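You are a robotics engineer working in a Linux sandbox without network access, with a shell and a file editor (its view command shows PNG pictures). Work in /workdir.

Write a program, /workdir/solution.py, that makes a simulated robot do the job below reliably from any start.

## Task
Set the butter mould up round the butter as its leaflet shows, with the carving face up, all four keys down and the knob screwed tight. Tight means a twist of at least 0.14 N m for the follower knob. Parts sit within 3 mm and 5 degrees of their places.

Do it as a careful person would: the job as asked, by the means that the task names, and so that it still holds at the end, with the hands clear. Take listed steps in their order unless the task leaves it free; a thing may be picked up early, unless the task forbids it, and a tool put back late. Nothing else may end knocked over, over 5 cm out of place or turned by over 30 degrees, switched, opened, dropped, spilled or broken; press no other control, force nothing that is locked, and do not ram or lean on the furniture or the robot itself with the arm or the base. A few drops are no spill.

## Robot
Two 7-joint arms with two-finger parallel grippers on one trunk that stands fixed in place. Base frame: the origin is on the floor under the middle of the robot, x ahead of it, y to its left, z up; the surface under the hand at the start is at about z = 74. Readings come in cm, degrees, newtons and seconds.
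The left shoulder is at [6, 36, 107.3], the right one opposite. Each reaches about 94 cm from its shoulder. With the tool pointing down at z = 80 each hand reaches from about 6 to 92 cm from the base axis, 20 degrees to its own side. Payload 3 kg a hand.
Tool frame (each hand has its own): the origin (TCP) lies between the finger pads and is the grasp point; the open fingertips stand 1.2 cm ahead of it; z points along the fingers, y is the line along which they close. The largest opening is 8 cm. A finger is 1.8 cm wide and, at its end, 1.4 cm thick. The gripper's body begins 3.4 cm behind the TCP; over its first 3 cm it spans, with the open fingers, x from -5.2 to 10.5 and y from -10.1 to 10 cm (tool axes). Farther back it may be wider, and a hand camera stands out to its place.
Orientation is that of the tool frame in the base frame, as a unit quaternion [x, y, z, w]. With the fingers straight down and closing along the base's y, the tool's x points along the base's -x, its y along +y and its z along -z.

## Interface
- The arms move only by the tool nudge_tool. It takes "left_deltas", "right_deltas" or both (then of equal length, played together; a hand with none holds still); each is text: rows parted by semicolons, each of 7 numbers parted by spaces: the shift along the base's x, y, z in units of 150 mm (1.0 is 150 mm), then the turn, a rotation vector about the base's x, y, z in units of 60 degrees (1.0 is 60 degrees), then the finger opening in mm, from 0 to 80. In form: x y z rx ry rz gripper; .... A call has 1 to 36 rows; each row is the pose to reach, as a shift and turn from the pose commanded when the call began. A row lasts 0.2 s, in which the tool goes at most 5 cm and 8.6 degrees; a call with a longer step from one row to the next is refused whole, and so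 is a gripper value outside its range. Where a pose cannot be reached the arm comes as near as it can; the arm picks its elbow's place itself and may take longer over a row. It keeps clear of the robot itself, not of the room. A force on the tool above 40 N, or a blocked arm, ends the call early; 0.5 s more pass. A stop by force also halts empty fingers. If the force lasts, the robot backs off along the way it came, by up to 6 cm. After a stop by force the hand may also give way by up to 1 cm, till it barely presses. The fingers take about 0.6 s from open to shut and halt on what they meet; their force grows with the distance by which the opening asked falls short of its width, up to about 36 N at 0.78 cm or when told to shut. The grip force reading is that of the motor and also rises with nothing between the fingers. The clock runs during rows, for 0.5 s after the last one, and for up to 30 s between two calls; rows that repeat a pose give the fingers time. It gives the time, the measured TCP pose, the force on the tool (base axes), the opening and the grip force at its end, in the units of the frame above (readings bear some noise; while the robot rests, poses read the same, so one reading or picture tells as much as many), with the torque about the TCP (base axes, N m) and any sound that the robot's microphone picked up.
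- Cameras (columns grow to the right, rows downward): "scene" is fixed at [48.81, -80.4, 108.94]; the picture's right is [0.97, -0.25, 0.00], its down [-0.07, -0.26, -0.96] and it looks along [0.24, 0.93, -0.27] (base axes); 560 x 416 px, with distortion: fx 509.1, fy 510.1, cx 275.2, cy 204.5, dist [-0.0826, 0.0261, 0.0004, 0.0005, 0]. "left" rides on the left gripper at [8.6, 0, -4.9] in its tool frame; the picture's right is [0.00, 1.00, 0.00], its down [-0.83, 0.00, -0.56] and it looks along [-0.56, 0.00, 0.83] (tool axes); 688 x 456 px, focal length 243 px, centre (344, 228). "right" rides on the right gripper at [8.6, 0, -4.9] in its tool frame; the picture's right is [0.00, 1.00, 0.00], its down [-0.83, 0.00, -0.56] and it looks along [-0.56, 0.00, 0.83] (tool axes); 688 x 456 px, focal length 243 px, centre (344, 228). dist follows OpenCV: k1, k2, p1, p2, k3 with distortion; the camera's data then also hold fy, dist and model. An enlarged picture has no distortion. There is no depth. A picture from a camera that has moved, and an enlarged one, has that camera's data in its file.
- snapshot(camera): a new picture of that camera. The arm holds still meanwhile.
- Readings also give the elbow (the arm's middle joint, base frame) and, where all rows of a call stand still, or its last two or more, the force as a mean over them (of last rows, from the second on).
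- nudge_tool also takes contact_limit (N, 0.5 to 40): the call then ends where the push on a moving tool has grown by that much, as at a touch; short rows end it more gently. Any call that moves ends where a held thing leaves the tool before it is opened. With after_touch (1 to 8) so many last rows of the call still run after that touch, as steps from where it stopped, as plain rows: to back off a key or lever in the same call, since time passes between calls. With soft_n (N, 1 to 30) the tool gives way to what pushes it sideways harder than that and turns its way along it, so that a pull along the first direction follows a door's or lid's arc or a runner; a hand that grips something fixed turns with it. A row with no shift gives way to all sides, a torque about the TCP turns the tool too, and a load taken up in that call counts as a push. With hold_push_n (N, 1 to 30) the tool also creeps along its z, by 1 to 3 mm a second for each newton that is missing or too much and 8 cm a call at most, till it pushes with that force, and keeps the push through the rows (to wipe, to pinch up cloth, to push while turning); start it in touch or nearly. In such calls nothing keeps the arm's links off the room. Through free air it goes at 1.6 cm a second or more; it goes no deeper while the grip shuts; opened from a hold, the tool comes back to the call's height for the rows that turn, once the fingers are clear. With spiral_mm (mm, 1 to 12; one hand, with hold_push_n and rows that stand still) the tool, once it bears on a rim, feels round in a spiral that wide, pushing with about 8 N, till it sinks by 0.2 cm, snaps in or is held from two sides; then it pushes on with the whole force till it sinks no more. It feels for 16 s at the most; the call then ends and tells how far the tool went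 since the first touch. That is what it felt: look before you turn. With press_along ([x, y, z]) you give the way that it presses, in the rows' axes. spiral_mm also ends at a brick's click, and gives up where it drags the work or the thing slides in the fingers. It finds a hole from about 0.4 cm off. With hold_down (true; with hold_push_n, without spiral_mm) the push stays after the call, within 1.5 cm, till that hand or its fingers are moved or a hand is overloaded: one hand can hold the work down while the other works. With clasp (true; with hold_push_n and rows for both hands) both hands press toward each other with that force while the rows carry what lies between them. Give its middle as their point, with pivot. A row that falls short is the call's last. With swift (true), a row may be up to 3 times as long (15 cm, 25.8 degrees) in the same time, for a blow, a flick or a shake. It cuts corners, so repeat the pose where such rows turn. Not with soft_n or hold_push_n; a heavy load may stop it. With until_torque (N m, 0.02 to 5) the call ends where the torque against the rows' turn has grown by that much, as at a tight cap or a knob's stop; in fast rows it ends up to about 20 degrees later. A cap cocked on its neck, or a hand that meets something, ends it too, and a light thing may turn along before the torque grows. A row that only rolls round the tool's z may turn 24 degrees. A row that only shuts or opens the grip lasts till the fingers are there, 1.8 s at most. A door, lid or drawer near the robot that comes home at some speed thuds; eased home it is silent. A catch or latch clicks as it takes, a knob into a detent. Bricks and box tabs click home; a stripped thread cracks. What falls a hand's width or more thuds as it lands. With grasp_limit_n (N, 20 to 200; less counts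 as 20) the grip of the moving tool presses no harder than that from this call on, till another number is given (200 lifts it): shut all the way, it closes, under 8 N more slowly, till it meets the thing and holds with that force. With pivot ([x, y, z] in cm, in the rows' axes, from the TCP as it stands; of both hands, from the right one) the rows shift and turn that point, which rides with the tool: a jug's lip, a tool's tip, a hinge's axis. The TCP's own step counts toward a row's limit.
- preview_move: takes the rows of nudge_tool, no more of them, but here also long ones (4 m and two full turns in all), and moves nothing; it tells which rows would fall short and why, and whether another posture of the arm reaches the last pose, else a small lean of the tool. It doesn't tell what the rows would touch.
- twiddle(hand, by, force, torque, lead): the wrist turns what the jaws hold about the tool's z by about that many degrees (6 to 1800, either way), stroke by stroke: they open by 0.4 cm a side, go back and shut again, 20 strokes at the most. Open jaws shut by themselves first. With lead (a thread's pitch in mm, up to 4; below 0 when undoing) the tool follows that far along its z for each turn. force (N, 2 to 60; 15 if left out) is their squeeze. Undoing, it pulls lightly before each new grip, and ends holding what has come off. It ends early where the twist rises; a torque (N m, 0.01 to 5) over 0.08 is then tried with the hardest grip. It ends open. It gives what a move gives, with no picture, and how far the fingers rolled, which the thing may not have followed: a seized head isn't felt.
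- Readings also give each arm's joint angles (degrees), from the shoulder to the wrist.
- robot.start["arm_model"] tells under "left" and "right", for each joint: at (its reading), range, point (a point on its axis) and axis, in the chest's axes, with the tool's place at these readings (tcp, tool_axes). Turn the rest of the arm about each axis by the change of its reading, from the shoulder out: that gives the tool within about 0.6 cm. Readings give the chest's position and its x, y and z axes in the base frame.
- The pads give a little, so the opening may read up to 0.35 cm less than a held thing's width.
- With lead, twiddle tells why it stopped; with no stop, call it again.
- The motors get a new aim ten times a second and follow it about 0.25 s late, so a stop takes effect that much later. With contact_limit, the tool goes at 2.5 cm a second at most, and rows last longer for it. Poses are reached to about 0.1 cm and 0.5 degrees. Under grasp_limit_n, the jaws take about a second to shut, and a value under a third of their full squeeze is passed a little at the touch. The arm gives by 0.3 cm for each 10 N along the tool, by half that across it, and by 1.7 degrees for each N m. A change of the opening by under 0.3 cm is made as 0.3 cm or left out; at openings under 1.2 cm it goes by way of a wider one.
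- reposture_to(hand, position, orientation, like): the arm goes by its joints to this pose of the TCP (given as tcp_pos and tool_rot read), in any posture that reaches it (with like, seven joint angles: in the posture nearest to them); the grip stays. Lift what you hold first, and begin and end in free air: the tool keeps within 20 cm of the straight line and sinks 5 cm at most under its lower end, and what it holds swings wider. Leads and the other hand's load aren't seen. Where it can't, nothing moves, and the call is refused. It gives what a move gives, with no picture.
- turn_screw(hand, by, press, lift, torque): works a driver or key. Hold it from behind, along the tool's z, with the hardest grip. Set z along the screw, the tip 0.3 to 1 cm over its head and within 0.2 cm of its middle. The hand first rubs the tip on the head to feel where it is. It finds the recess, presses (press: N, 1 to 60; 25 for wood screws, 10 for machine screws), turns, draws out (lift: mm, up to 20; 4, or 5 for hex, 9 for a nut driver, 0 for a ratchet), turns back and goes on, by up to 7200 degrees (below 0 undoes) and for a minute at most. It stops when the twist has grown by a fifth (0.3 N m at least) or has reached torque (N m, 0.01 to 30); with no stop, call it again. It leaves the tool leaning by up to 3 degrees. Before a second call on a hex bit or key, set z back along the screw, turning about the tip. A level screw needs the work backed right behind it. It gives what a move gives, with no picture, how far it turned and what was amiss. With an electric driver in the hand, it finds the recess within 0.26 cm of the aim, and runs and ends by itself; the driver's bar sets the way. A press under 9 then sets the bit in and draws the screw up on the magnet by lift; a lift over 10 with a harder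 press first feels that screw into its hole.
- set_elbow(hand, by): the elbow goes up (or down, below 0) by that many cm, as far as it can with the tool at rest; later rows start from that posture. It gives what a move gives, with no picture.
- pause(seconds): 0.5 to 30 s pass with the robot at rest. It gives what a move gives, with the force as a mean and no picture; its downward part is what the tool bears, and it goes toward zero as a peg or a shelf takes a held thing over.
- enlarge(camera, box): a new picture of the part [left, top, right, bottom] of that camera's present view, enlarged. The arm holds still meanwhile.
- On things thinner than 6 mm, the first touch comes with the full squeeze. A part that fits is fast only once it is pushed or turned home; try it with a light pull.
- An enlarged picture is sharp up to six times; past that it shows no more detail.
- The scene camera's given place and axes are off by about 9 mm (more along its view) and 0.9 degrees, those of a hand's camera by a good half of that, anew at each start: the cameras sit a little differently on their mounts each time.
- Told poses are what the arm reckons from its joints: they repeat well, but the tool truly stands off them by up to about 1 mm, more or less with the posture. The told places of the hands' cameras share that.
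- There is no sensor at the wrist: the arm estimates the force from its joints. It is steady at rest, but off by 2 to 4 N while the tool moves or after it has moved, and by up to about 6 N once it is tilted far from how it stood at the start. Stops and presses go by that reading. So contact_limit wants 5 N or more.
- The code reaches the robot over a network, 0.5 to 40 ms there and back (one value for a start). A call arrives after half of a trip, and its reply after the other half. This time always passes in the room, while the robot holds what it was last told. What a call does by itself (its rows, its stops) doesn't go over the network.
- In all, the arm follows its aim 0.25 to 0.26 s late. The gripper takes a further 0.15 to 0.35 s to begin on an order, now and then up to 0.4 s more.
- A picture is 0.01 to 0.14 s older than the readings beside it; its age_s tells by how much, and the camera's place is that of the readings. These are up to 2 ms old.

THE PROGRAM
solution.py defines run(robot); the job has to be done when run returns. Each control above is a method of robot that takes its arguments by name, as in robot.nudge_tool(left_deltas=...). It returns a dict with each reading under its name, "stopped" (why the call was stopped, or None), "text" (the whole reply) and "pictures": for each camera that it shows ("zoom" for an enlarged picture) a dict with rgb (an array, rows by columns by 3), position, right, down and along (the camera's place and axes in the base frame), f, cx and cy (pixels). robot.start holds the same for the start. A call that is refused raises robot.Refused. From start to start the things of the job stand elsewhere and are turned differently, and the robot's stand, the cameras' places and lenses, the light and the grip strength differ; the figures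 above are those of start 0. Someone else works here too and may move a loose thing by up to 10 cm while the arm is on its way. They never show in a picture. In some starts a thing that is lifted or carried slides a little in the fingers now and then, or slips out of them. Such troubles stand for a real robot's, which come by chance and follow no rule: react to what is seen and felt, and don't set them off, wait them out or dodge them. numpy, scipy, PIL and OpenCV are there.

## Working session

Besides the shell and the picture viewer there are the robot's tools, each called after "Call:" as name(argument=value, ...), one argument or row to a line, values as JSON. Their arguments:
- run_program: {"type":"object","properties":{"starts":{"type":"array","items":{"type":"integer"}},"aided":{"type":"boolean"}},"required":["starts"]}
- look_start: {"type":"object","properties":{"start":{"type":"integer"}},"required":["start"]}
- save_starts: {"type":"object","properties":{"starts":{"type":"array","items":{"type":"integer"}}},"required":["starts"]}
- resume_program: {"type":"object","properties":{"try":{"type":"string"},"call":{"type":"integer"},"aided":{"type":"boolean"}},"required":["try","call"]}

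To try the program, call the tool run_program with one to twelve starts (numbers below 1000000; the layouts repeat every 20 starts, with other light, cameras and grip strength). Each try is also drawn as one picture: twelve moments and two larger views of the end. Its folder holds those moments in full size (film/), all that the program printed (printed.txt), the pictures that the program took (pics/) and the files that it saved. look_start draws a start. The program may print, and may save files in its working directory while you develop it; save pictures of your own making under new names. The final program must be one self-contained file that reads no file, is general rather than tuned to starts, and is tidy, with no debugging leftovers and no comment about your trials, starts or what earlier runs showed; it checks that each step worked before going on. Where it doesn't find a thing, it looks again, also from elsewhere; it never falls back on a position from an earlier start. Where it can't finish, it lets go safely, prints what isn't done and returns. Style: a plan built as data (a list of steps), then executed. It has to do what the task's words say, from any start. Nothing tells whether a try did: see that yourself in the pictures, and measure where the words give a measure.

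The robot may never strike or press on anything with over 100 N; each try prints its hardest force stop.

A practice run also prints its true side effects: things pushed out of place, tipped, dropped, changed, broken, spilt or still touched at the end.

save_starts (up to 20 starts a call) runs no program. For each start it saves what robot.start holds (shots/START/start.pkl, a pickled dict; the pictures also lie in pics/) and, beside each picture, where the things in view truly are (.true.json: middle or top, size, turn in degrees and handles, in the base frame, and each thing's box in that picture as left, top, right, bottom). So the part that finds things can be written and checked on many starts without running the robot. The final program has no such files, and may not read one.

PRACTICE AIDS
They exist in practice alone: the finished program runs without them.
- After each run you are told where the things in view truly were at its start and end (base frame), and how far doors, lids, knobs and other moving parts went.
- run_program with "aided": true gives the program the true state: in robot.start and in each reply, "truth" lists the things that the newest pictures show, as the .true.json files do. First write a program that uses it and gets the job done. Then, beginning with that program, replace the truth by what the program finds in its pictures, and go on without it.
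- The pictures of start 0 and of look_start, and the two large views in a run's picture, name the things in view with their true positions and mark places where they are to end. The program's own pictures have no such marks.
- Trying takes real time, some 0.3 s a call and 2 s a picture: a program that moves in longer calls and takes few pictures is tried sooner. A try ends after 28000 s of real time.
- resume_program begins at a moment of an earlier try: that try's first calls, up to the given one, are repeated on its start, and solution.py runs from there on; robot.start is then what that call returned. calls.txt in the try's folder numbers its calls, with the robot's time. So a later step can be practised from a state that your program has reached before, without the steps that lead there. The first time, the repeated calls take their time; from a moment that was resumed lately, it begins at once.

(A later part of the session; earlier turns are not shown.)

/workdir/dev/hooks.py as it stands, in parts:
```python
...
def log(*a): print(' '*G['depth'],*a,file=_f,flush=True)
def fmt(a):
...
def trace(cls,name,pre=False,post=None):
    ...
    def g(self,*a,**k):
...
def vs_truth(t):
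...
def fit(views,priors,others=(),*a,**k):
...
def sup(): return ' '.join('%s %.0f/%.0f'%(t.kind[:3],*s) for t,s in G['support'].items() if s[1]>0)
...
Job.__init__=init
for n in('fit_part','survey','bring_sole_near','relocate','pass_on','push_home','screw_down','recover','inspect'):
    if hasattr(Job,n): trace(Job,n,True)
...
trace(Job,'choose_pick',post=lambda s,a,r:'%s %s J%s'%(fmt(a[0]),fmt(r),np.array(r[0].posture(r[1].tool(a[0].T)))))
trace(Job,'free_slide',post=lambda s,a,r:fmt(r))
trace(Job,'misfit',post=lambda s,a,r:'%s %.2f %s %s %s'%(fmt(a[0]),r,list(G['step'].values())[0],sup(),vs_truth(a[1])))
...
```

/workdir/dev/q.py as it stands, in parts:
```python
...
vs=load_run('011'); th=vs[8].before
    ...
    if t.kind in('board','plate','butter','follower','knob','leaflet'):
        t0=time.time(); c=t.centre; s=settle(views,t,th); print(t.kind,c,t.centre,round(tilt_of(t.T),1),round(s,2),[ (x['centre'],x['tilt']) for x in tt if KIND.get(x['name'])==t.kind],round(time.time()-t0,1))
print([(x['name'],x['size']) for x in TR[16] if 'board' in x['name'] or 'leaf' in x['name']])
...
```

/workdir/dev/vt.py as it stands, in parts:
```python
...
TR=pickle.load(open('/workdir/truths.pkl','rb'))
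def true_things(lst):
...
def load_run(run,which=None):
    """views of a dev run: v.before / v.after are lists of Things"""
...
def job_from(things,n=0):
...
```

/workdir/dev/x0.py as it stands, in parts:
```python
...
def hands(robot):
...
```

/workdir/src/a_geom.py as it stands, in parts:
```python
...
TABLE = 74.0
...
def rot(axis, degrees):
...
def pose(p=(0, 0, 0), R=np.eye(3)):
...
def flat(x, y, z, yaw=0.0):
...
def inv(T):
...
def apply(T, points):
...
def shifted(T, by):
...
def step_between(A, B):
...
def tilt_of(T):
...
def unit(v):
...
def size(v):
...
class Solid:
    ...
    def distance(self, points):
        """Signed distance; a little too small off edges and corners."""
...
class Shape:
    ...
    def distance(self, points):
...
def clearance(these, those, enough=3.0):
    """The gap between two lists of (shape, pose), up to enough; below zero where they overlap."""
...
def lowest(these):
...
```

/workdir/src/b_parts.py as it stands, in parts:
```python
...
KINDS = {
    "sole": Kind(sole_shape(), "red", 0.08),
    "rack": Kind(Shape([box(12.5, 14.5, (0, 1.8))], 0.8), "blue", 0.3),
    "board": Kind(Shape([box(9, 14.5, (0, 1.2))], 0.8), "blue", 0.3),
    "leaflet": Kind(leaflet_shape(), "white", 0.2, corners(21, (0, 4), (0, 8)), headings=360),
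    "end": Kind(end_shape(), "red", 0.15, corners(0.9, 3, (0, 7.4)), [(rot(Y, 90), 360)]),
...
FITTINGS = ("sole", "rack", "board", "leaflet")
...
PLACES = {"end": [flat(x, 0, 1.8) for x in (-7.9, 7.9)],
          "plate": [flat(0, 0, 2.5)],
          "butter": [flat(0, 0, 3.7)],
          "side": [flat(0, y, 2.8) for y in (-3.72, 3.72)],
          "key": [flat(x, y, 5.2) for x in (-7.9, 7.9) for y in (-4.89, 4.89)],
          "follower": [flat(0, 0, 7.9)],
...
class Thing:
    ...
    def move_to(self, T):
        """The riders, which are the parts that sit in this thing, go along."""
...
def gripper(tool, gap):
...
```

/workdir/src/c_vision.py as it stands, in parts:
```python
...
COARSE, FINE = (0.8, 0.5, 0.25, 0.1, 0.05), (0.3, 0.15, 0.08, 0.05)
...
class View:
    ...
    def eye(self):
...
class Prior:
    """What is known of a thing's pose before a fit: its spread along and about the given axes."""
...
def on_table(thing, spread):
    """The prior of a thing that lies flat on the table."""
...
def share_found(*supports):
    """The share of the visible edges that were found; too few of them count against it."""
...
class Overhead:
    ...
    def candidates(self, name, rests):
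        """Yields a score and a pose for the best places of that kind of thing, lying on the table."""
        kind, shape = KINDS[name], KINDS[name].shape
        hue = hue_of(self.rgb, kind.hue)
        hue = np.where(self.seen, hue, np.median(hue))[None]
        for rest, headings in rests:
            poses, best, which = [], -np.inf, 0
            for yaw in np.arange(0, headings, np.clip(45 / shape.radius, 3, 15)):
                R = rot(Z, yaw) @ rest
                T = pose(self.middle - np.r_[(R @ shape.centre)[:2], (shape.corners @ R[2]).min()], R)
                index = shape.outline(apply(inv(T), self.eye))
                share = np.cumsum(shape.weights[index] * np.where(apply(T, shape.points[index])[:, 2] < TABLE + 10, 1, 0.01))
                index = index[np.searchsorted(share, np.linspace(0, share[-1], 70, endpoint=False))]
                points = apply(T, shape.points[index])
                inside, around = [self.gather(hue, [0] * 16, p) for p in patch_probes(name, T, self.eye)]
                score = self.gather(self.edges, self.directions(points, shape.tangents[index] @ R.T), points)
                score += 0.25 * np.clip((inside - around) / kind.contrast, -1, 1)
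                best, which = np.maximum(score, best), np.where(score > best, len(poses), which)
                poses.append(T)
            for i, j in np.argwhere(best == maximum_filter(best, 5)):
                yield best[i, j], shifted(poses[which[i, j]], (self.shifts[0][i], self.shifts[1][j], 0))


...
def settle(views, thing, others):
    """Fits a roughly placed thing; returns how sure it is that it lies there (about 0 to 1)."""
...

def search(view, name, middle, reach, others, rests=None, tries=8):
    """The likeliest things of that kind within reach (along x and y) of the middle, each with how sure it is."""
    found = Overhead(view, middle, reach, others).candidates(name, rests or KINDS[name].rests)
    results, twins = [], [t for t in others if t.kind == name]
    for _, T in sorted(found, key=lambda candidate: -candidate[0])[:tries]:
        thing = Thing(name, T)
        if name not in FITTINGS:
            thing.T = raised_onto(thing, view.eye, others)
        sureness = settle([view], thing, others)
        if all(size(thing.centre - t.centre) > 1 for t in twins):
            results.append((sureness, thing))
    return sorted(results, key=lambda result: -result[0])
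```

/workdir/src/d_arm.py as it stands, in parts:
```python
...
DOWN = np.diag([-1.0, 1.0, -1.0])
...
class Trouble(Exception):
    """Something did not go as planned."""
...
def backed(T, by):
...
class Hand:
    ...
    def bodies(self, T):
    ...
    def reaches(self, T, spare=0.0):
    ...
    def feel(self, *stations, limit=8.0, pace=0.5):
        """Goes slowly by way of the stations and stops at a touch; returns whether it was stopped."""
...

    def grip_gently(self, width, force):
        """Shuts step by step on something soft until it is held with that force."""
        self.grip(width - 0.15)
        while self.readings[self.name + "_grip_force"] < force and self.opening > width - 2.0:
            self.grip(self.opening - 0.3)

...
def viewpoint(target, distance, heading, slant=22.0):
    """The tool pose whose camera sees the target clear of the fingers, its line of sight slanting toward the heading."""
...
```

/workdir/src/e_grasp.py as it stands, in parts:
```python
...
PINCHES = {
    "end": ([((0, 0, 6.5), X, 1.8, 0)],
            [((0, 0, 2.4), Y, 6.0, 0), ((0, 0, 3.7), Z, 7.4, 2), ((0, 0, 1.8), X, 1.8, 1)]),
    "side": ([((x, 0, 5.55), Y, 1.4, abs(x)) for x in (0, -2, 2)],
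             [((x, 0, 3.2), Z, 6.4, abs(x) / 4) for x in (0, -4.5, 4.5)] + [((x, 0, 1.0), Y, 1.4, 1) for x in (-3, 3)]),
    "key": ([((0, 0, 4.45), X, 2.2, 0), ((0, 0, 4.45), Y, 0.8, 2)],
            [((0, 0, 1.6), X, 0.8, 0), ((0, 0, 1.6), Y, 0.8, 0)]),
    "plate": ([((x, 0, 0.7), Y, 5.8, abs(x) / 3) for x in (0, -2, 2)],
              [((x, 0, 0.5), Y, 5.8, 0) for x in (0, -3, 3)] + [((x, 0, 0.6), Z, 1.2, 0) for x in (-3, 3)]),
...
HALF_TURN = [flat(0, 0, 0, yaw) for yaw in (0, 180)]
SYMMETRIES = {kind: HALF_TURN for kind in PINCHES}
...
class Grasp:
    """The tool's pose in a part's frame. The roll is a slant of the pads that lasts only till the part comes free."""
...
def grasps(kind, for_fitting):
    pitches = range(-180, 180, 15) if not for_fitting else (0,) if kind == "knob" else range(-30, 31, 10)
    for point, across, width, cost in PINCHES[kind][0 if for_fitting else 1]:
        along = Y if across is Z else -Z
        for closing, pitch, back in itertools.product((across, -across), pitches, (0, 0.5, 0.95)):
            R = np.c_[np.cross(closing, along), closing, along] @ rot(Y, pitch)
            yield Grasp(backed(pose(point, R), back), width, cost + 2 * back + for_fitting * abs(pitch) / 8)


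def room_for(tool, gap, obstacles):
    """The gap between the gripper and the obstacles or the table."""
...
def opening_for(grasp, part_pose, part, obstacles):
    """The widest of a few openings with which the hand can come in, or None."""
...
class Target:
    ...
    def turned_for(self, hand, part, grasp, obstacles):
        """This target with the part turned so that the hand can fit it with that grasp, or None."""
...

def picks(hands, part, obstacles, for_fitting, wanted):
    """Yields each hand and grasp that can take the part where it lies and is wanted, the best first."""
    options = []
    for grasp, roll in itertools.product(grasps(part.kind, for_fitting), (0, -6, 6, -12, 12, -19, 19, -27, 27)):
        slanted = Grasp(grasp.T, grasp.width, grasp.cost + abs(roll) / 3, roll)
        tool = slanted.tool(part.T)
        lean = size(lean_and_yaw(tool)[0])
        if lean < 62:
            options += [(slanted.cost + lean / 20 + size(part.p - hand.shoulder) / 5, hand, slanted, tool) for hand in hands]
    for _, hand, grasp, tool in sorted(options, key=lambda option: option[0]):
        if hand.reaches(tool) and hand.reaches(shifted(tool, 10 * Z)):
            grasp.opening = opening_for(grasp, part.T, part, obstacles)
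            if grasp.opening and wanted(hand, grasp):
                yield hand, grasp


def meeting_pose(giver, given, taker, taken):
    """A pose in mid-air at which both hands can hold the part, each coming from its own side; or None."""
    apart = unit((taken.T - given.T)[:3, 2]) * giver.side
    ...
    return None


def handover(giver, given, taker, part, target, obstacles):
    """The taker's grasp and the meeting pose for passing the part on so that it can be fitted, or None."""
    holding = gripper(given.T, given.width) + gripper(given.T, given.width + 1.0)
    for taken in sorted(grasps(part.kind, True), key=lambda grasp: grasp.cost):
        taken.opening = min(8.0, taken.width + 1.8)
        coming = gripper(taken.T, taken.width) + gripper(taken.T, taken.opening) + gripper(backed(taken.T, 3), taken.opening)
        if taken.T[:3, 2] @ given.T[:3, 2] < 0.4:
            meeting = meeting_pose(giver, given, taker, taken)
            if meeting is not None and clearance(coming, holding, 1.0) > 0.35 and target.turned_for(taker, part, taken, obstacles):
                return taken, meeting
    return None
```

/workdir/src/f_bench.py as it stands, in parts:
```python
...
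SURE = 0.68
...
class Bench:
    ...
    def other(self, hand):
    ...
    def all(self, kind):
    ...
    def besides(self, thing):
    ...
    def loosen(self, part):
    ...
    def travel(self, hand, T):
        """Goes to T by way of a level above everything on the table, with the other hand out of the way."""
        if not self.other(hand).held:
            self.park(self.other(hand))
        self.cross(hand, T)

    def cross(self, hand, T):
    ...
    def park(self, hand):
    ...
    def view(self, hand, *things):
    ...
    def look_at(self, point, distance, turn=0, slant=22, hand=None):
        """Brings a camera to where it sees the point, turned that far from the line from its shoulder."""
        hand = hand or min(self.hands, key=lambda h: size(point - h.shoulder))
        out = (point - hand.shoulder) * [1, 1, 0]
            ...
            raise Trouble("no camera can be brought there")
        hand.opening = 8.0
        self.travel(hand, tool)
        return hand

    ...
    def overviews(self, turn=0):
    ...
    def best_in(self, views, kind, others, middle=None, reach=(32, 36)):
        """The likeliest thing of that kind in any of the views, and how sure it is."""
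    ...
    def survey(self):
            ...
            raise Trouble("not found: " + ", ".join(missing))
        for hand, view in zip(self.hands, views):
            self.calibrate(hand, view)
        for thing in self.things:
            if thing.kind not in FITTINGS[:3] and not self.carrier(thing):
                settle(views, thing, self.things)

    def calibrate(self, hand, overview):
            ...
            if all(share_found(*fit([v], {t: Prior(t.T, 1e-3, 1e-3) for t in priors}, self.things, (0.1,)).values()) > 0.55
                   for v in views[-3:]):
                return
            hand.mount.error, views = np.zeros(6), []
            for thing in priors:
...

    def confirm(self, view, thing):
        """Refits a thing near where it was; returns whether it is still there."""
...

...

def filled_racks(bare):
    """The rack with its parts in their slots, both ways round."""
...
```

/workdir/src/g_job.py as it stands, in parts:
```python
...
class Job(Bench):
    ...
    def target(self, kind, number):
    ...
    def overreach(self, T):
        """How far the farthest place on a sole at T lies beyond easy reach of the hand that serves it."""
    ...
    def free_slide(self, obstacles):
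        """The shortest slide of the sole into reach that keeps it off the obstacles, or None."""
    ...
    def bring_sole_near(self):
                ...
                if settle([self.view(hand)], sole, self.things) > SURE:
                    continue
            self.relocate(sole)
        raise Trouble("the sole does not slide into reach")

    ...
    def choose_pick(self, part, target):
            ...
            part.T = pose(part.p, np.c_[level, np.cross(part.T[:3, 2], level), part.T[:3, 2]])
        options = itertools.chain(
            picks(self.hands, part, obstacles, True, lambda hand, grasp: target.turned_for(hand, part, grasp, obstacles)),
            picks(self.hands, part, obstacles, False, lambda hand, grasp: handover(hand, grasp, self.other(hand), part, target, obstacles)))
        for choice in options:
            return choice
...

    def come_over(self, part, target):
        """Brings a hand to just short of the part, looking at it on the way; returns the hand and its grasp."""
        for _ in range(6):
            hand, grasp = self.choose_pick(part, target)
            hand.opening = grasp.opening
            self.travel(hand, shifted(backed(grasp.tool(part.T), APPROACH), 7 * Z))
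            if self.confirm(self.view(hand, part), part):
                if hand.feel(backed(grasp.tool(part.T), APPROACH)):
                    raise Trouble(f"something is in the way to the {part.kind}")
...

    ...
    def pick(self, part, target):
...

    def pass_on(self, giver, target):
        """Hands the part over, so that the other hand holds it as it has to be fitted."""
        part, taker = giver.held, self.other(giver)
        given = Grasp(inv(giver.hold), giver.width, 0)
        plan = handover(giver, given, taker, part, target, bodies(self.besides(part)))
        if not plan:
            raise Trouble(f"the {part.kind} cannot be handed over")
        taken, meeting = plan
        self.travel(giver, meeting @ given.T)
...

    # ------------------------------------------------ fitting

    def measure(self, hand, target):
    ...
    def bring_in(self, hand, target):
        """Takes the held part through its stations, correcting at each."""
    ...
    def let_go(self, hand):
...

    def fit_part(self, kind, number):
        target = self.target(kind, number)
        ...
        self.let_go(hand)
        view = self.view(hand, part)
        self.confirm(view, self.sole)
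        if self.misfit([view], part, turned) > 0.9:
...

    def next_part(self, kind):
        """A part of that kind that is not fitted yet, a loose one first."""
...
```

View /workdir/v/show.png

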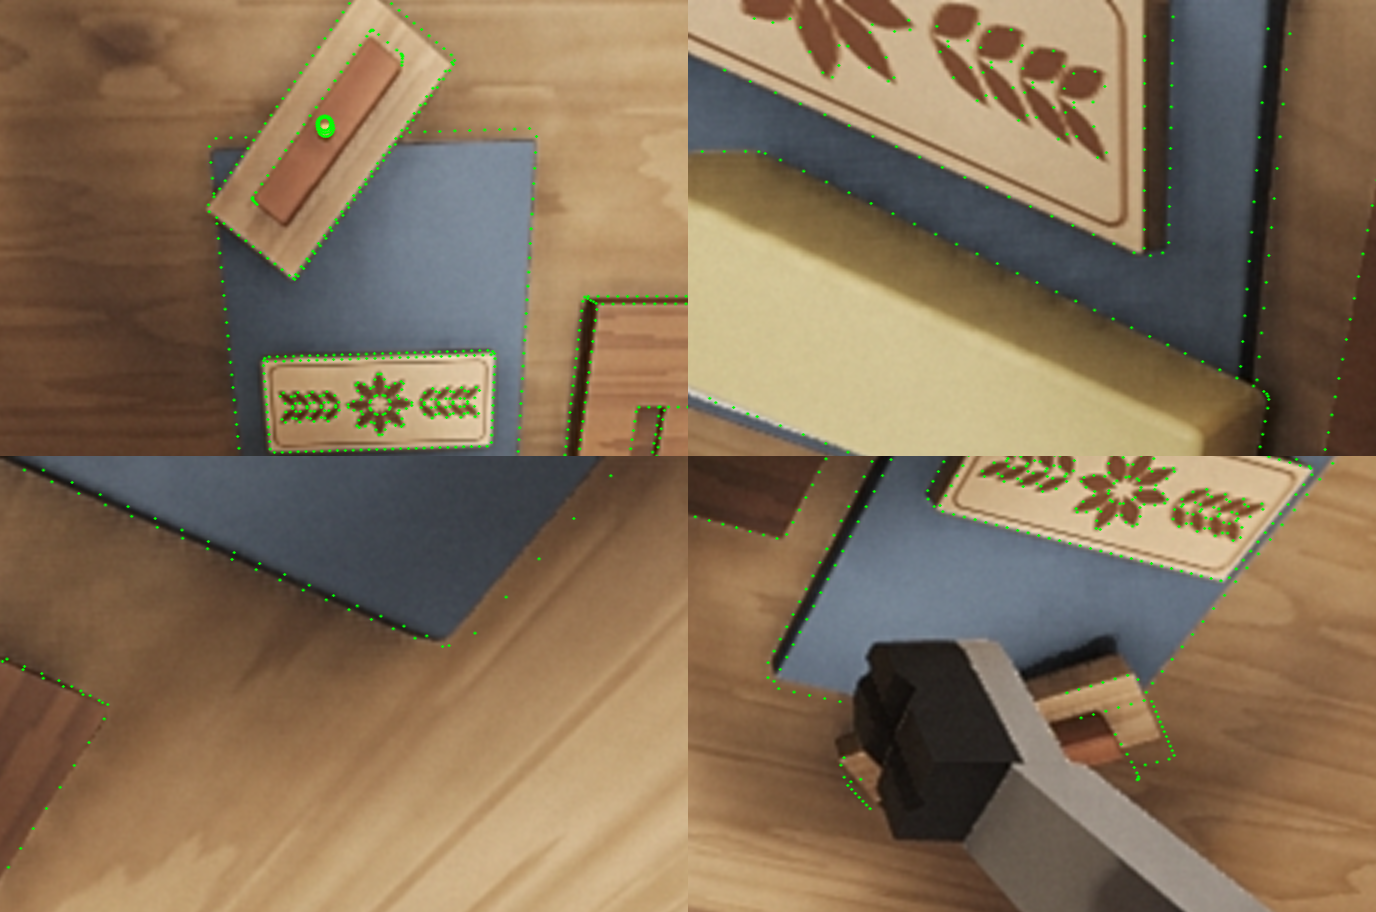

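```bash
cd /workdir && python3 - <<'E'
s=open('src/c_vision.py').read()
s=s.replace('''def search(view,''','''def refine(views, thing, others):
    """Like settle, but where the fit stays poor it begins again from a little aside."""
    start, results = thing.T, []
    toward_eye = unit(views[0].eye - thing.centre)
    for aside in [0 * X] + [s * 0.8 * d for d in (X, Y, toward_eye, 2 * toward_eye) for s in (-1, 1)]:
        thing.move_to(shifted(start, aside))
        results.append((settle(views, thing, others), thing.T))
        if results[-1][0] > 0.82:
            break
    sureness, T = max(results, key=lambda result: result[0])
    thing.move_to(T)
    return sureness


def search(view,''')
open('src/c_vision.py','w').write(s)

s=open('src/f_bench.py').read()
s=s.replace('''        for hand, view in zip(self.hands, views):
            self.calibrate(hand, view)
        for thing in self.things:
            if thing.kind not in FITTINGS[:3] and not self.carrier(thing):
                settle(views, thing, self.things)
''','''        views = [view for hand, overview in zip(self.hands, views) for view in self.calibrate(hand, overview)]
        for thing in self.things:
            if not self.carrier(thing):
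                refine(views, thing, self.things)
''')
s=s.replace('''                   for v in views[-3:]):
                return
''','''                   for v in views[-3:]):
                return views
''')
s=s[:s.index('    def confirm(')]+'''    def confirm(self, view, thing, earlier=()):
        """Refits a thing near where it was, along with earlier views of it; returns whether it is still there."""
        carrier = self.carrier(thing) or thing
        before = carrier.T
        prior = on_table(carrier, 0.5) if carrier.kind in FITTINGS else Prior(before, 0.5, 4.0)
        support = fit([view], {carrier: prior}, self.things, (0.5, 0.3) + FINE[1:])
        there = share_found(*support.values()) > 0.55 and support[thing][0] > 0.45 * support[thing][1]
        if not there or earlier:
            there = there and (not earlier or size(step_between(before, carrier.T) / np.repeat([0.5, 5.0], 3)) < 1)
            carrier.move_to(before)
        if there and earlier:
            fit([view] + list(earlier), {carrier: prior}, self.things)
        return there

    def examine(self, thing, turns=(0, 90)):
        """Looks closely at a thing from two sides; returns those views if it is there."""
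        views = [self.view(self.look_at(thing.centre, 16 + thing.shape.radius, turn, 28), thing) for turn in turns]
        before = thing.T
        if refine(views, thing, self.things) > SURE:
            return views
        thing.move_to(before)
        return None

    def relocate(self, thing):
        """Looks for a thing that is not where it was: first near there, then all over the table."""
        carrier = self.carrier(thing)
        if carrier:
            self.relocate(carrier)
            if self.confirm(self.view(self.look_at(thing.centre, 24), thing), thing):
                return []
            self.loosen(thing)
        others, last = self.besides(thing), thing.centre
        for near, turn in ((True, 0), (True, 90), (False, 0), (True, 170), (False, 40)):
            if near:
                views = [self.view(self.look_at(last * [1, 1, 0] + TABLE * Z, 22 + thing.shape.radius, turn, 12))]
                sureness, found = self.best_in(views, thing.kind, others, last, (16, 16))
            else:
                sureness, found = self.best_in(self.overviews(turn), thing.kind, others)
            if sureness > 0.55:
                thing.move_to(min((found.T @ S for S in HALF_TURN), key=lambda T: size(step_between(T, thing.T)[3:])))
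                views = self.examine(thing, (turn, turn + 90 if turn < 90 else turn - 90))
                if views:
                    return views
        raise Trouble(f"the {thing.kind} cannot be found")


'''+s[s.index('def filled_racks'):]
open('src/f_bench.py','w').write(s)

s=open('src/g_job.py').read()
s=s.replace('''        for _ in range(6):
            hand, grasp = self.choose_pick(part, target)''','''        views = [] if self.carrier(part) else self.examine(part) or self.relocate(part)
        for _ in range(6):
            hand, grasp = self.choose_pick(part, target)''')
s=s.replace('''            if self.confirm(self.view(hand, part), part):
                if hand.feel(backed''','''            if self.confirm(self.view(hand, part), part, views):
                if hand.feel(backed''')
s=s.replace('''                if self.confirm(self.view(hand, part), part):
                    if hand.reaches''','''                if self.confirm(self.view(hand, part), part, views):
                    if hand.reaches''')
s=s.replace('''                    continue
            self.relocate(part)
        raise Trouble(f"no grasp''','''                    continue
            views = self.relocate(part)
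        raise Trouble(f"no grasp''')
open('src/g_job.py','w').write(s)

s=open('src/e_grasp.py').read()
s=s.replace('''"plate": ([((x, 0, 0.7), Y, 5.8, abs(x) / 3) for x in (0, -2, 2)],''','''"plate": ([((x, 0, 1.68), Y, 5.8, abs(x) / 2) for x in (0, -1.5, 1.5)],''')
s=s.replace('''        for closing, pitch, back in itertools.product((across, -across), pitches, (0, 0.5, 0.95)):''','''        for closing, pitch, back in itertools.product((across, -across), pitches, backs):''')
s=s.replace('''    for point, across, width, cost in PINCHES''','''    backs = (0, 0.12) if kind == "plate" and for_fitting else (0, 0.5, 0.95)
    for point, across, width, cost in PINCHES''')
open('src/e_grasp.py','w').write(s)
s=open('dev/hooks.py').read()
s=s.replace("trace(Job,'free_slide'","trace(Job,'examine',post=lambda s,a,r:'%s %s %s %s'%(fmt(r),fmt(a[0]),sup(),vs_truth(a[0])))\ntrace(Job,'free_slide'")
open('dev/hooks.py','w').write(s)
E
sed -i 's/s=settle(views,t,th)/s=refine(views,t,th)/' dev/q.py; sed -i '/^fo=/,$d' dev/q.py
cat >> dev/q.py <<'E'
so=[t for t in th if t.kind=='sole'][0]; so.T=[t for t in vs[23].after if t.kind=='sole'][0].T
for a,b in zip(th,vs[23].after):
    if a.kind=='end': a.T=b.T
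j=job_from(th)
for k in('plate','butter','follower'):
    p=j.all(k)[0]; t0=time.time(); h,g=j.choose_pick(p,j.target(k,0)); print(k,h.name,g.T[:3,3],g.T[:3,2],g.roll,g.opening,time.time()-t0)
E
export OMP_NUM_THREADS=1 OPENBLAS_NUM_THREADS=1; python3 dev/q.py;dev/mk.sh a-h dev/hooks.py
```

```text
[-0.165 -0.372  0.473 -0.051 -0.171 -0.219] [ 0.18  -0.031  0.232 -0.268  0.24   0.378]
board [ 70.635 -25.402  74.54 ] [ 71.254 -25.387  74.469] 0.0 0.73 [([71.3, -25.4, 74.6], 0)] 3.7
leaflet [98.379 -4.115 87.227] [98.273 -4.106 87.356] 0.1 0.68 [] 3.1
plate [ 71.218 -25.378  76.221] [ 71.276 -25.299  75.856] 0.3 0.86 [([71.3, -25.4, 75.8], 0)] 0.5
butter [ 79.179 -21.724  77.394] [ 79.203 -21.769  77.374] 0.9 0.9 [([79.2, -21.8, 77.4], 0)] 0.5
follower [ 56.296 -28.142  77.856] [ 56.165 -28.425  77.168] 21.0 0.5 [([56.5, -28.2, 76.8], 10)] 4.5
knob [60.1   16.401 77.627] [60.065 16.391 77.59 ] 93.6 0.84 [([60.2, 16.2, 77.6], 95)] 0.7
[('mould parts board', [18.0, 29.0, 1.3]), ('mould leaflet', [42.0, 19.3, 26.5])]
1522 solution.pyTraceback (most recent call last):
  File "/workdir/dev/q.py", line 17, in <module>
    p=j.all(k)[0]; t0=time.time(); h,g=j.choose_pick(p,j.target(k,0)); print(k,h.name,g.T[:3,3],g.T[:3,2],g.roll,g.opening,time.time()-t0)
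                                       ~~~~~~~~~~~~~^^^^^^^^^^^^^^^^^
  File "/workdir/src/g_job.py", line 99, in choose_pick
    raise Trouble(f"the {part.kind} lies where no hand can take it")
Trouble: the plate lies where no hand can take it
```

```bash
cd /workdir && cat > dev/q.py <<'E'
exec(open('/workdir/dev/vt.py').read())
vs=load_run('011'); v=vs[max(vs)]; j=job_from(v.after)
p=j.all('plate')[0]; p.T=flat(71.28,-25.3,75.25,91); ob=bodies(j.besides(p)); tg=j.target('plate',0)
j.all('board')[0].T=flat(71.3,-25.4,74,91)
for g in list(grasps('plate',True))[:28]:
    tool=g.tool(p.T)
    print(g.T[:3,3],g.T[:3,2],j.hands[1].reaches(tool),opening_for(g,p.T,p,ob),np.array([room_for(tool,o,ob+[(p.shape,p.T)]) for o in(8,7.3,6.6)]),tg.turned_for(j.hands[1],p,g,ob) is not None,np.array([room_for(tg.pose(s)@g.T,6.4,ob) for s in [(0,0,0)]+tg.stations]))
g=list(grasps('plate',True))[6]
for nm,b in zip(('f1','f2','palm','cam'),gripper(tg.pose()@g.T,6.4)):
    print(nm,[(t.kind,round(clearance([b],bodies([t])),2)) for t in j.besides(p) if clearance([b],bodies([t]))<1])
E
export OMP_NUM_THREADS=1 OPENBLAS_NUM_THREADS=1; python3 dev/q.py
```

```text
[0.   0.   1.68] [ 0.5    0.    -0.866] True None [-1.169 -0.978 -0.877] False [-0.073  1.     1.     0.111]
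[-0.06   0.     1.784] [ 0.5    0.    -0.866] True None [-1.109 -0.984 -0.817] False [0.007 1.    1.    0.191]
[0.   0.   1.68] [ 0.342  0.    -0.94 ] True None [-1.163 -0.972 -0.748] False [-0.468  1.     1.    -0.134]
[-0.041  0.     1.793] [ 0.342  0.    -0.94 ] True None [-1.05  -0.977 -0.635] False [-0.388  1.     1.    -0.054]
[0.   0.   1.68] [ 0.174  0.    -0.985] True None [-0.994 -0.9   -0.613] False [-0.487  1.     1.     0.141]
[-0.021  0.     1.798] [ 0.174  0.    -0.985] True None [-0.998 -0.782 -0.617] False [-0.389  1.     1.     0.211]
[0.   0.   1.68] [ 0.  0. -1.] True None [-0.985 -0.694 -0.599] True [0.104 1.    1.    0.605]
[0.  0.  1.8] [ 0.  0. -1.] True None [-0.987 -0.638 -0.566] True [0.201 1.    1.    0.725]
[0.   0.   1.68] [-0.174  0.    -0.985] True None [-0.973 -0.8   -0.535] False [0.094 1.    1.    0.886]
[0.021 0.    1.798] [-0.174  0.    -0.985] True None [-0.878 -0.78  -0.528] True [0.212 1.    1.    0.955]
[0.   0.   1.68] [-0.342  0.    -0.94 ] True None [-1.128 -0.778 -0.726] False [-0.339  1.     1.    -0.031]
[0.041 0.    1.793] [-0.342  0.    -0.94 ] True None [-1.048 -0.778 -0.633] False [-0.339  1.     1.    -0.031]
[0.   0.   1.68] [-0.5    0.    -0.866] True None [-1.108 -1.05  -0.863] False [-0.953  1.     1.    -1.198]
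[0.06  0.    1.784] [-0.5    0.    -0.866] True None [-1.106 -0.987 -0.759] False [-1.073  1.     1.    -1.198]
[0.   0.   1.68] [-0.5    0.    -0.866] False None [-1.108 -1.05  -0.863] False [-0.073  1.     1.     0.111]
[0.06  0.    1.784] [-0.5    0.    -0.866] False None [-1.106 -0.987 -0.759] False [0.007 1.    1.    0.191]
[0.   0.   1.68] [-0.342  0.    -0.94 ] False None [-1.128 -0.778 -0.726] False [-0.468  1.     1.    -0.134]
[0.041 0.    1.793] [-0.342  0.    -0.94 ] False None [-1.048 -0.778 -0.633] False [-0.388  1.     1.    -0.054]
[0.   0.   1.68] [-0.174  0.    -0.985] False None [-0.973 -0.8   -0.535] False [-0.487  1.     1.     0.141]
[0.021 0.    1.798] [-0.174  0.    -0.985] False None [-0.878 -0.78  -0.528] False [-0.389  1.     1.     0.211]
[0.   0.   1.68] [ 0.  0. -1.] False None [-0.985 -0.694 -0.599] True [0.104 1.    1.    0.605]
[0.  0.  1.8] [ 0.  0. -1.] False None [-0.987 -0.638 -0.566] True [0.201 1.    1.    0.725]
[0.   0.   1.68] [ 0.174  0.    -0.985] True None [-0.994 -0.9   -0.613] False [0.094 1.    1.    0.886]
[-0.021  0.     1.798] [ 0.174  0.    -0.985] True None [-0.998 -0.782 -0.617] True [0.212 1.    1.    0.955]
[0.   0.   1.68] [ 0.342  0.    -0.94 ] True None [-1.163 -0.972 -0.748] False [-0.339  1.     1.    -0.031]
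[-0.041  0.     1.793] [ 0.342  0.    -0.94 ] True None [-1.05  -0.977 -0.635] False [-0.339  1.     1.    -0.031]
[0.   0.   1.68] [ 0.5    0.    -0.866] True None [-1.169 -0.978 -0.877] False [-0.953  1.     1.    -1.198]
[-0.06   0.     1.784] [ 0.5    0.    -0.866] True None [-1.109 -0.984 -0.817] False [-1.073  1.     1.    -1.198]
f1 [('sole', np.float64(0.18))]
f2 [('sole', np.float64(0.18))]
palm []
cam [('end', np.float64(0.1))]
```

```bash
cd /workdir && python3 - <<'E'
s=open('src/e_grasp.py').read()
s=s.replace('''"plate": ([((x, 0, 1.68), Y, 5.8, abs(x) / 2) for x in (0, -1.5, 1.5)],
              [((x, 0, 0.5), Y, 5.8, 0) for x in (0, -3, 3)]''','''"plate": ([((x, 0, 1.68), Y, 5.8, abs(x) / 2) for x in np.arange(-4.0, 4.1)],
              [((x, 0, 0.55), Y, 5.8, abs(x) / 4) for x in (0, -3, 3, -5.7, 5.7)]''')
open('src/e_grasp.py','w').write(s)
E
cat > dev/feas.py <<'E'
exec(open('/workdir/dev/vt.py').read())
for s in (range(20) if len(sys.argv)<3 else map(int,sys.argv[2].split(','))):
    th=true_things(TR[s]); j=job_from(th,s); so=j.sole
    for t in th:
        if t.tilt>1 and t.kind!='knob': t.T=shifted(t.T,0.5*Z)
    sl=j.free_slide(bodies([t for t in j.besides(so) if t.kind!='leaflet'])) if j.overreach(so.T)>0.5 else 0*X
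    if sl is None: print(s,'hemmed'); sl=j.free_slide(bodies([t for t in j.besides(so) if t.kind in FITTINGS[:3]]))
    so.T=shifted(so.T,sl); out='%2d slide %s'%(s,sl[:2].round(0))
    for e,P in zip(j.all('end'),PLACES['end']): e.T=so.T@P
    for k in sys.argv[1].split(','):
        p=j.all(k)[0]; t0=time.time()
        try: h,g=j.choose_pick(p,j.target(k,0)); out+=' | %s %s %s pitch %.0f roll %d o%.1f'%(k,h.name[0],g.T[:3,3].round(1),np.degrees(np.arcsin(g.T[0,2])),g.roll,g.opening)
        except Trouble: out+=' | %s NONE'%k
        out+=' %.0fs'%(time.time()-t0); p.T=so.T@PLACES[k][0]
    print(out,flush=True)
E
export OMP_NUM_THREADS=1 OPENBLAS_NUM_THREADS=1; python3 dev/feas.py plate,butter
```

```text
 0 slide [-11.  -1.] | plate NONE 36s | butter r [0.  0.  2.6] pitch 0 roll 0 o7.8 0s
 1 slide [-5.  0.] | plate r [0.  0.  1.7] pitch 0 roll 0 o8.0 0s | butter r [0.  0.  2.6] pitch 0 roll -12 o8.0 0s
 2 slide [-9. -1.] | plate r [0.  0.  1.7] pitch 0 roll 0 o8.0 0s | butter r [0.  0.  2.6] pitch 0 roll 12 o8.0 0s
 3 slide [-3.  1.] | plate r [0.  0.  1.7] pitch 0 roll 0 o8.0 0s | butter r [0.  0.  2.6] pitch 0 roll 0 o7.8 0s
 4 slide [-5.  0.] | plate r [0.  0.  1.7] pitch 0 roll 0 o8.0 0s | butter r [0.  0.  2.6] pitch 0 roll 0 o7.8 0s
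 5 slide [-13.   1.] | plate r [0.  0.  1.7] pitch 0 roll 0 o8.0 0s | butter r [0.  0.  2.6] pitch 0 roll 0 o7.8 0s
 6 slide [-2.  1.] | plate r [0.  0.  1.7] pitch 0 roll 0 o8.0 0s | butter r [0.  0.  2.6] pitch 0 roll 0 o7.8 0s
 7 slide [-19.   0.] | plate r [0.  0.  1.7] pitch 0 roll 0 o8.0 0s | butter r [0.  0.  2.6] pitch -10 roll 0 o7.8 0s
 8 slide [-5. -1.] | plate r [0.  0.  1.7] pitch 0 roll 0 o8.0 0s | butter r [0.  0.  2.6] pitch 0 roll 0 o7.8 0s
 9 slide [-12.   3.] | plate r [0.  0.  1.7] pitch 0 roll 0 o8.0 0s | butter r [0.  0.  2.6] pitch 20 roll 0 o7.8 0s
10 slide [-8.  0.] | plate r [0.  0.  1.7] pitch 0 roll 0 o8.0 0s | butter r [0.  0.  2.6] pitch -10 roll 0 o7.8 0s
11 slide [-18.   6.] | plate r [0.  0.  1.7] pitch 0 roll 0 o8.0 0s | butter r [0.  0.  2.6] pitch 20 roll 0 o7.8 0s
12 slide [-8.  2.] | plate r [0.  0.  1.7] pitch 0 roll 0 o8.0 0s | butter r [0.  0.  2.6] pitch 10 roll -6 o8.0 0s
13 slide [0. 0.] | plate r [0.  0.  1.7] pitch 0 roll 0 o8.0 0s | butter r [0.  0.  2.6] pitch 0 roll 0 o7.8 0s
14 slide [-12.   5.] | plate r [-2.   0.   1.7] pitch 0 roll 0 o7.3 1s | butter r [0.  0.  2.6] pitch 20 roll -6 o8.0 0s
15 slide [-8.  3.] | plate r [0.  0.  1.7] pitch 0 roll 0 o8.0 0s | butter r [0.  0.  2.6] pitch 0 roll 0 o7.8 0s
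16 slide [-13.   0.] | plate r [0.  0.  1.7] pitch 0 roll 0 o8.0 0s | butter r [0.  0.  2.6] pitch 0 roll 0 o7.8 0s
17 slide [-10.   0.] | plate r [0.  0.  1.7] pitch 0 roll 0 o8.0 0s | butter r [0.  0.  2.6] pitch 0 roll 0 o7.8 0s
18 slide [-4. -1.] | plate r [0.  0.  1.7] pitch 0 roll 0 o7.3 0s | butter r [0.  0.  2.6] pitch 0 roll 0 o7.8 0s
19 slide [0. 0.] | plate r [-1.   0.   1.7] pitch 0 roll 0 o8.0 0s | butter r [0.  0.  2.6] pitch 0 roll 0 o7.8 0s
```

```bash
cd /workdir && python3 - <<'E'
s=open('src/e_grasp.py').read()
a=s.index('def picks('); b=s.index('def meeting_pose')
s=s[:a]+'''def pads_meet(grasp, part):
    """Whether both pads get a bearing on the part."""
    spots = [[(0, s * (grasp.width / 2 - 0.3), z) for z in (0, 0.4, 0.75)] for s in (1, -1)]
    return bool(np.all(part.shape.distance(apply(grasp.tool(np.eye(4)), spots)).min(1) < 0.02))


def picks(hands, part, obstacles, choices, wanted):
    """Yields each hand and grasp that can take the part where it lies and is wanted, the best first."""
    options, unwanted = [], set()
    for grasp, roll in itertools.product(choices, (0, -6, 6, -12, 12, -19, 19, -27, 27)):
        slanted = Grasp(grasp.T, grasp.width, grasp.cost + abs(roll) / 3, roll)
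        tool = slanted.tool(part.T)
        lean = np.degrees(np.arccos(np.clip(-tool[2, 2], -1, 1)))
        if lean < 62 and pads_meet(slanted, part):
            options += [(slanted.cost + lean / 20 + size(part.p - hand.shoulder) / 5, hand, grasp, slanted) for hand in hands]
    for _, hand, grasp, slanted in sorted(options, key=lambda option: option[0]):
        tool = slanted.tool(part.T)
        if (hand, grasp) not in unwanted and hand.reaches(tool) and hand.reaches(shifted(tool, 10 * Z)):
            slanted.opening = opening_for(slanted, part.T, part, obstacles)
            if slanted.opening and wanted(hand, slanted):
                yield hand, slanted
            elif slanted.opening:
                unwanted.add((hand, grasp))


def spot_for(hand, part, hold, obstacles):
    """A pose on the bare table in front of the robot at which the hand can lay the part down, or None."""
    rests = [R @ S[:3, :3] for R, _ in KINDS[part.kind].rests for S in SYMMETRIES[part.kind]]
    rests = sorted(rests, key=lambda R: (R @ hold[:3, :3].T)[2, 2])[:3] + [DOWN @ hold[:3, :3]]
    spots = [(x, y, TABLE) for x in range(44, 70, 4) for y in range(-40, 41, 4)]
    spots.sort(key=lambda spot: size(np.subtract(spot[:2], (50, 16 * hand.side))))
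    for rest, spot in itertools.product(rests, spots):
        for yaw in range(0, 360, 45):
            T = resting(part.shape, rot(Z, yaw) @ rest, np.array(spot))
            tool = T @ inv(hold)
            if lowest(gripper(tool, hand.width + 1)) < TABLE + 0.1:
                break
            if (hand.reaches(tool, 3) and hand.reaches(shifted(tool, 12 * Z), 3) and clearance([(part.shape, T)], obstacles, 5) > 4
                    and clearance(gripper(tool, 8), obstacles) > 1):
                return T
    return None


'''+s[b:]
s=s.replace('''    for taken in sorted(grasps(part.kind, True), key=lambda grasp: grasp.cost):
        taken.opening = min(8.0, taken.width + 1.8)
        coming = gripper(taken.T, taken.width) + gripper(taken.T, taken.opening) + gripper(backed(taken.T, 3), taken.opening)
        if taken.T[:3, 2] @ given.T[:3, 2] < 0.4:
            meeting = meeting_pose(giver, given, taker, taken)
            if meeting is not None and clearance(coming, holding, 1.0) > 0.35 and target.turned_for(taker, part, taken, obstacles):
                return taken, meeting
''','''    for taken in sorted(grasps(part.kind, True), key=lambda grasp: grasp.cost):
        if taken.T[:3, 2] @ given.T[:3, 2] < 0.4 and pads_meet(taken, part):
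            taken.opening = min(8.0, taken.width + 1.8)
            coming = gripper(taken.T, taken.width) + gripper(taken.T, taken.opening) + gripper(backed(taken.T, 3), taken.opening)
            meeting = meeting_pose(giver, given, taker, taken) if clearance(coming, holding, 0.4) > 0.35 else None
            if meeting is not None and target.turned_for(taker, part, taken, obstacles):
                return taken, meeting
''')
open('src/e_grasp.py','w').write(s)

s=open('src/a_geom.py').read()
s=s.rstrip('\n')+'''


def resting(shape, R, spot):
    """The pose of a shape so turned that has its middle over the spot and its lowest point level with it."""
    return pose(spot - np.r_[(R @ shape.centre)[:2], (shape.corners @ R[2]).min()], R)
'''
open('src/a_geom.py','w').write(s)
s=open('src/c_vision.py').read()
s=s.replace("T = pose(self.middle - np.r_[(R @ shape.centre)[:2], (shape.corners @ R[2]).min()], R)","T = resting(shape, R, self.middle)")
open('src/c_vision.py','w').write(s)

s=open('src/f_bench.py').read()
s=s.replace('''        if not self.other(hand).held:
            self.park(self.other(hand))
''','''        self.park(self.other(hand))
''')
s=s.replace('''        hand = hand or min(self.hands, key=lambda h: size(point - h.shoulder))''','''        hand = hand or min(self.hands, key=lambda h: (h.held is not None, size(point - h.shoulder)))''')
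s=s.replace('''        hand.opening = 8.0
        self.travel(hand, tool)''','''        hand.open_if_empty()
        self.travel(hand, tool)''')
s=s.replace('''            hand.opening = 8.0
            self.cross(hand, viewpoint(WORK''','''            hand.open_if_empty()
            self.cross(hand, viewpoint(WORK''')
open('src/f_bench.py','w').write(s)
s=open('src/d_arm.py').read()
s=s.replace('''    def grip_gently(''','''    def open_if_empty(self):
        if not self.held:
            self.opening = 8.0

    def grip_gently(''')
open('src/d_arm.py','w').write(s)

s=open('src/g_job.py').read()
a=s.index('        options = itertools.chain('); b=s.index('        for choice in options')
s=s[:a]+'''        fitting, others = list(grasps(part.kind, True)), list(grasps(part.kind, False))
        options = [picks(self.hands, part, obstacles, fitting, lambda hand, grasp: target.turned_for(hand, part, grasp, obstacles)),
                   picks(self.hands, part, obstacles, others, lambda hand, grasp: handover(hand, grasp, self.other(hand), part, target, obstacles)),
                   picks(self.hands, part, obstacles, fitting + others, lambda hand, grasp: True)]
        if tilt_of(part.T) < 30 and part.kind in ("plate", "butter", "follower"):
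            del options[1]
'''+s[b:].replace('for choice in options','for choice in itertools.chain(*options)',1)
a=s.index('    def pass_on('); b=s.index('        taken, meeting = plan')
s=s[:a]+'''    def pass_on(self, giver, target):
        """Hands the part over, so that the other hand holds it as it has to be fitted; returns that hand, or None."""
        part, taker = giver.held, self.other(giver)
        given = Grasp(inv(giver.hold), giver.width, 0)
        plan = handover(giver, given, taker, part, target, bodies(self.besides(part)))
        if not plan:
            return None
'''+s[b:]
s=s.replace('''    # ------------------------------------------------ fitting
''','''    def put_down(self, hand):
        """Lays the held part on a free spot of the table."""
        spot = spot_for(hand, hand.held, hand.hold, bodies(self.besides(hand.held)))
        if spot is None:
            raise Trouble(f"there is no room to lay the {hand.held.kind} down")
        tool = spot @ inv(hand.hold)
        self.travel(hand, shifted(tool, 1.5 * Z))
        hand.feel(shifted(tool, -0.3 * Z), limit=5, pace=0.15)
        self.let_go(hand)

    # ------------------------------------------------ fitting
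''')
a=s.index('    def fit_part('); b=s.index('        view = self.view(hand, part)\n        self.confirm(view, self.sole)')
s=s[:a]+'''    def take(self, part, target):
        """Gets the part into a hand that can fit it; returns that hand and the target as it suits the hand."""
        hand = next((hand for hand in self.hands if hand.held is part), None)
        for _ in range(5):
            hand = hand or self.pick(part, target)
            turned = target.turned_for(hand, part, Grasp(inv(hand.hold), hand.width, 0), bodies(self.besides(part)))
            if turned and hand.hold[2, 2] < (-0.99 if part.kind == "knob" else -0.7):
                return hand, turned
            hand = self.pass_on(hand, target) or self.put_down(hand)
        raise Trouble(f"the {part.kind} cannot be brought to its place")

    def fit_part(self, kind, number):
        part = self.fitted.get((kind, number)) or self.next_part(kind)
        hand, turned = self.take(part, self.target(kind, number))
        self.bring_in(hand, turned)
        (self.screw_down if kind == "knob" else self.push_home)(hand, turned)
        self.let_go(hand)
'''+s[b:]
open('src/g_job.py','w').write(s)
s=open('dev/hooks.py').read()
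s=s.replace("'pass_on',","'pass_on','put_down',")
open('dev/hooks.py','w').write(s)
E
export OMP_NUM_THREADS=1 OPENBLAS_NUM_THREADS=1; python3 dev/feas.py plate,butter,follower 0,1,14; dev/mk.sh a-h dev/hooks.py
```

```text
 0 slide [-11.  -1.] | plate r [5.7 0.  1.5] pitch 0 roll 0 o8.0 6s | butter r [0.  0.  2.6] pitch 0 roll 0 o7.8 0s | follower r [0.2 0.  2.7] pitch -10 roll 0 o4.4 0s
 1 slide [-5.  0.] | plate r [0.  0.  1.7] pitch 0 roll 0 o8.0 0s | butter r [0.  0.  2.6] pitch 0 roll -12 o8.0 0s | follower r [-0.2  0.   2.7] pitch 10 roll 0 o4.4 0s
14 slide [-12.   5.] | plate r [-2.   0.   1.7] pitch 0 roll 0 o7.3 1s | butter r [0.  0.  2.6] pitch 20 roll -6 o8.0 0s | follower r [0.  0.  2.7] pitch 0 roll 0 o4.4 0s
1573 solution.py
```

Call:
run_program(
  starts=[0],
  aided=true,
)

```text
start 0: the program ran to its end; ended at 284 s after 118 calls; force stops 0; side effects: bm print is still touched; picture: runs/012_start0/film.png
truly, at the start (base frame, cm): mould sole middle [74.6, -0.9, 75.4], turned -90.0 degrees; mould end middle [65.7, 34.4, 78.5], turned -91.0 degrees; mould side middle [77.6, 25.3, 78.0], turned -91.0 degrees; mould end middle [65.6, 28.4, 78.5], turned -91.0 degrees; mould side middle [83.1, 25.2, 78.0], turned -91.0 degrees; mould key middle [71.1, 21.8, 77.2], turned -91.0 degrees; mould key middle [71.0, 15.8, 77.2], turned -91.0 degrees; mould key middle [66.1, 21.9, 77.2], turned -91.0 degrees; mould key middle [66.0, 15.9, 77.2], turned -91.0 degrees; carved print plate middle [71.3, -25.4, 75.8], turned -89.0 degrees; butter block middle [79.2, -21.8, 77.4], turned -93.0 degrees; mould follower middle [56.5, -28.2, 76.8], turned -39.0 degrees; follower knob middle [60.2, 16.2, 77.6], turned 74.0 degrees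; mould rack middle [71.1, 25.3, 74.9], turned -91.0 degrees; mould parts board middle [71.3, -25.4, 74.6], turned -89.0 degrees
truly, at the end (base frame, cm): mould sole middle [63.1, -1.6, 75.4], turned -91.0 degrees; mould end middle [63.3, 6.3, 79.5], turned 90.0 degrees; mould side middle [77.6, 25.3, 78.0], turned -91.0 degrees; mould end middle [63.1, -9.5, 79.5], turned 89.0 degrees; mould side middle [83.1, 25.2, 78.0], turned -91.0 degrees; mould key middle [71.1, 21.8, 77.2], turned -91.0 degrees; mould key middle [71.0, 15.8, 77.2], turned -91.0 degrees; mould key middle [66.1, 21.9, 77.2], turned -91.0 degrees; mould key middle [66.0, 15.9, 77.2], turned -91.0 degrees; carved print plate middle [63.3, -1.6, 77.3], turned -91.0 degrees; butter block middle [79.2, -21.8, 77.4], turned -93.0 degrees; mould follower middle [56.5, -28.2, 76.8], turned -39.0 degrees; follower knob middle [60.4, 16.2, 77.6], turned 12.0 degrees; mould parts board middle [71.3, -25.4, 74.6], turned -89.0 degrees; mould rack middle [71.1, 25.3, 74.9], turned -91.0 degrees; striped shirt middle [72.2, 54.6, 77.0], its own corners (two of the hem, then the upper outer ends) [[73.3, 51.4, 74.9], [74.0, 54.0, 74.1], [80.8, 60.4, 74.1], [62.2, 51.9, 74.2]], the middle of its top edge [70.5, 58.9, 74.2], 21% lying open
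EXC Trouble('the plate cannot be made out in the fingers')
```

```bash
cd /workdir && cat > dev/lg.sh <<'E'
#!/bin/bash
# usage: lg.sh RUN 'from pattern' [maxlines]
f=$(ls -d /workdir/runs/$1*/log.txt|head -1)
awk -v p="$2" 'index($0,p){s=1} s' $f | grep -v '^  File\|^    [a-z_]*[=(.: ].*[)a-z]$\|^ *[~^]*$' | sed -E 's/ +/ /g; s/\[ /[/g; s/ \]/]/g; s/0\.( |\])/0\1/g; s/([ \[-])0\./\1./g' | cut -c1-${W:-200} | head -${3:-70}
E
chmod +x dev/lg.sh; dev/lg.sh 012 'fit_part plate'
```

```text
 > fit_part plate 0 call 72 t 184.2
 examine [v24,v25] plate@[71.23 -25.38 75.89]/91/t1 pla 489/505 true[.07 -.02 -.09] 
 choose_pick plate@[71.23 -25.38 75.89]/91/t1 [right,G(p[-5.7 0 1.5] z[0 0 -1.] y[0 1. 0] w5.8 r0 o8.0)] J[57.38 .37 34.2 -86.58] (8s)
 confirm v26 True plate@[71.24 -25.38 75.9]/91/t0 step[.01 0 0 0 .14 .04] pla 727/750 true[.06 -.02 -.1] 
 confirm v27 True plate@[71.23 -25.39 75.89]/91/t0 step[-.01 -.01 -0 .09 .21 .03] pla 726/750 true[.07 -.01 -.09] 
 grip right .00 gap 5.78 N 35.4 
 measure_hold v28 tcp[-5.67 -.06 1.52] lean[-0 -.01 -1.] pla 222/234 true[.03 -.05 -.07] 
 > pass_on right . call 86 t 214.7
 > put_down right call 86 t 214.7
 * right [48.04 16.12 75.62] F [1.0, .2, 1.5] gap 5.78 35.6 ["stopped in row 12 (right hand): the force on the tool changed by as much as was asked; the commanded pose now lies on the row's line, as f
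 grip right 6.70 gap 6.68 N .1 
 examine [v29,v30] plate@[43.99 12.24 74.67]/-135/t1 pla 471/505 true[.01 -.14 -.07] 
 choose_pick plate@[43.99 12.24 74.67]/-135/t1 [right,G(p[0 0 1.68] z[0 0 -1.] y[0 1. 0] w5.8 r0 o8.0)] J[53.63 1.2 28.76 -171.97] 
 confirm v31 True plate@[43.95 12.21 74.67]/-135/t1 step[-.03 -.03 0 .04 -.11 .01] pla 707/750 true[.05 -.11 -.07] 
 confirm v32 True plate@[43.94 12.2 74.66]/-135/t1 step[-.01 -.01 -.01 .03 .16 -.03] pla 700/750 true[.06 -.1 -.06] 
 grip right .00 gap 5.74 N 36.3 
 measure_hold v33 tcp[-.09 .07 1.75] lean[-0 0 -1.] pla 218/234 true[.1 .05 -.04] 
 measure_hold v34 tcp[.03 -.09 1.74] lean[-.01 0 -1.] pla 217/234 true[.09 -0 -.09] 
 confirm v34 True sole@[63.08 -1.62 75.42]/90/t0 step[-.05 -.15 -.04 -.02 -.05 .16] sol 62/70 end 108/133 true[.02 .02 -.02] 
 measure off[.01 .07 9. -.04 -.21 -.01] F[-.8 .5 0] 
 measure_hold v35 tcp[.05 -.08 1.73] lean[-0 0 -1.] pla 217/234 true[.11 .01 -.07] 
 confirm v35 True sole@[63.07 -1.64 75.44]/89/t0 step[-.01 -.02 .02 -.01 .01 -.01] sol 52/58 end 100/126 end 2/5 true[.03 .04 -.04] 
 measure off[.02 -.02 7.26 -.06 -.19 .04] F[-.2 .9 .3] 
 measure_hold v36 tcp[.04 -.09 1.72] lean[-.01 -0 -1.] pla 74/76 true[.08 .02 -.11] 
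 confirm v36 True sole@[63.1 -1.56 75.43]/89/t0 step[.03 .08 -.01 .15 -.01 -.07] sol 14/14 end 6/12 end 23/24 true[-0 -.04 -.03] 
 measure off[-.05 .08 .91 .04 -.2 .16] F[0 -.1 2.] 
 > push_home right . call 116 t 281.8
 * right [63.25 -1.55 78.58] F [-.7, .5, 1.8] gap 5.74 36.0 ["stopped in row 6 (right hand): the force on the tool changed by as much as was asked; the commanded pose now lies on the row's line, as fa
 !! measure_hold the plate cannot be made out in the fingers
 Traceback (most recent call last):
<run_path>.Trouble: the plate cannot be made out in the fingers
 end, calls 118 cpu 83
```

```bash
cd /workdir && export OMP_NUM_THREADS=1 OPENBLAS_NUM_THREADS=1; python3 dev/show.py 012 34 35 36 37b
```

```text
(no output)
```

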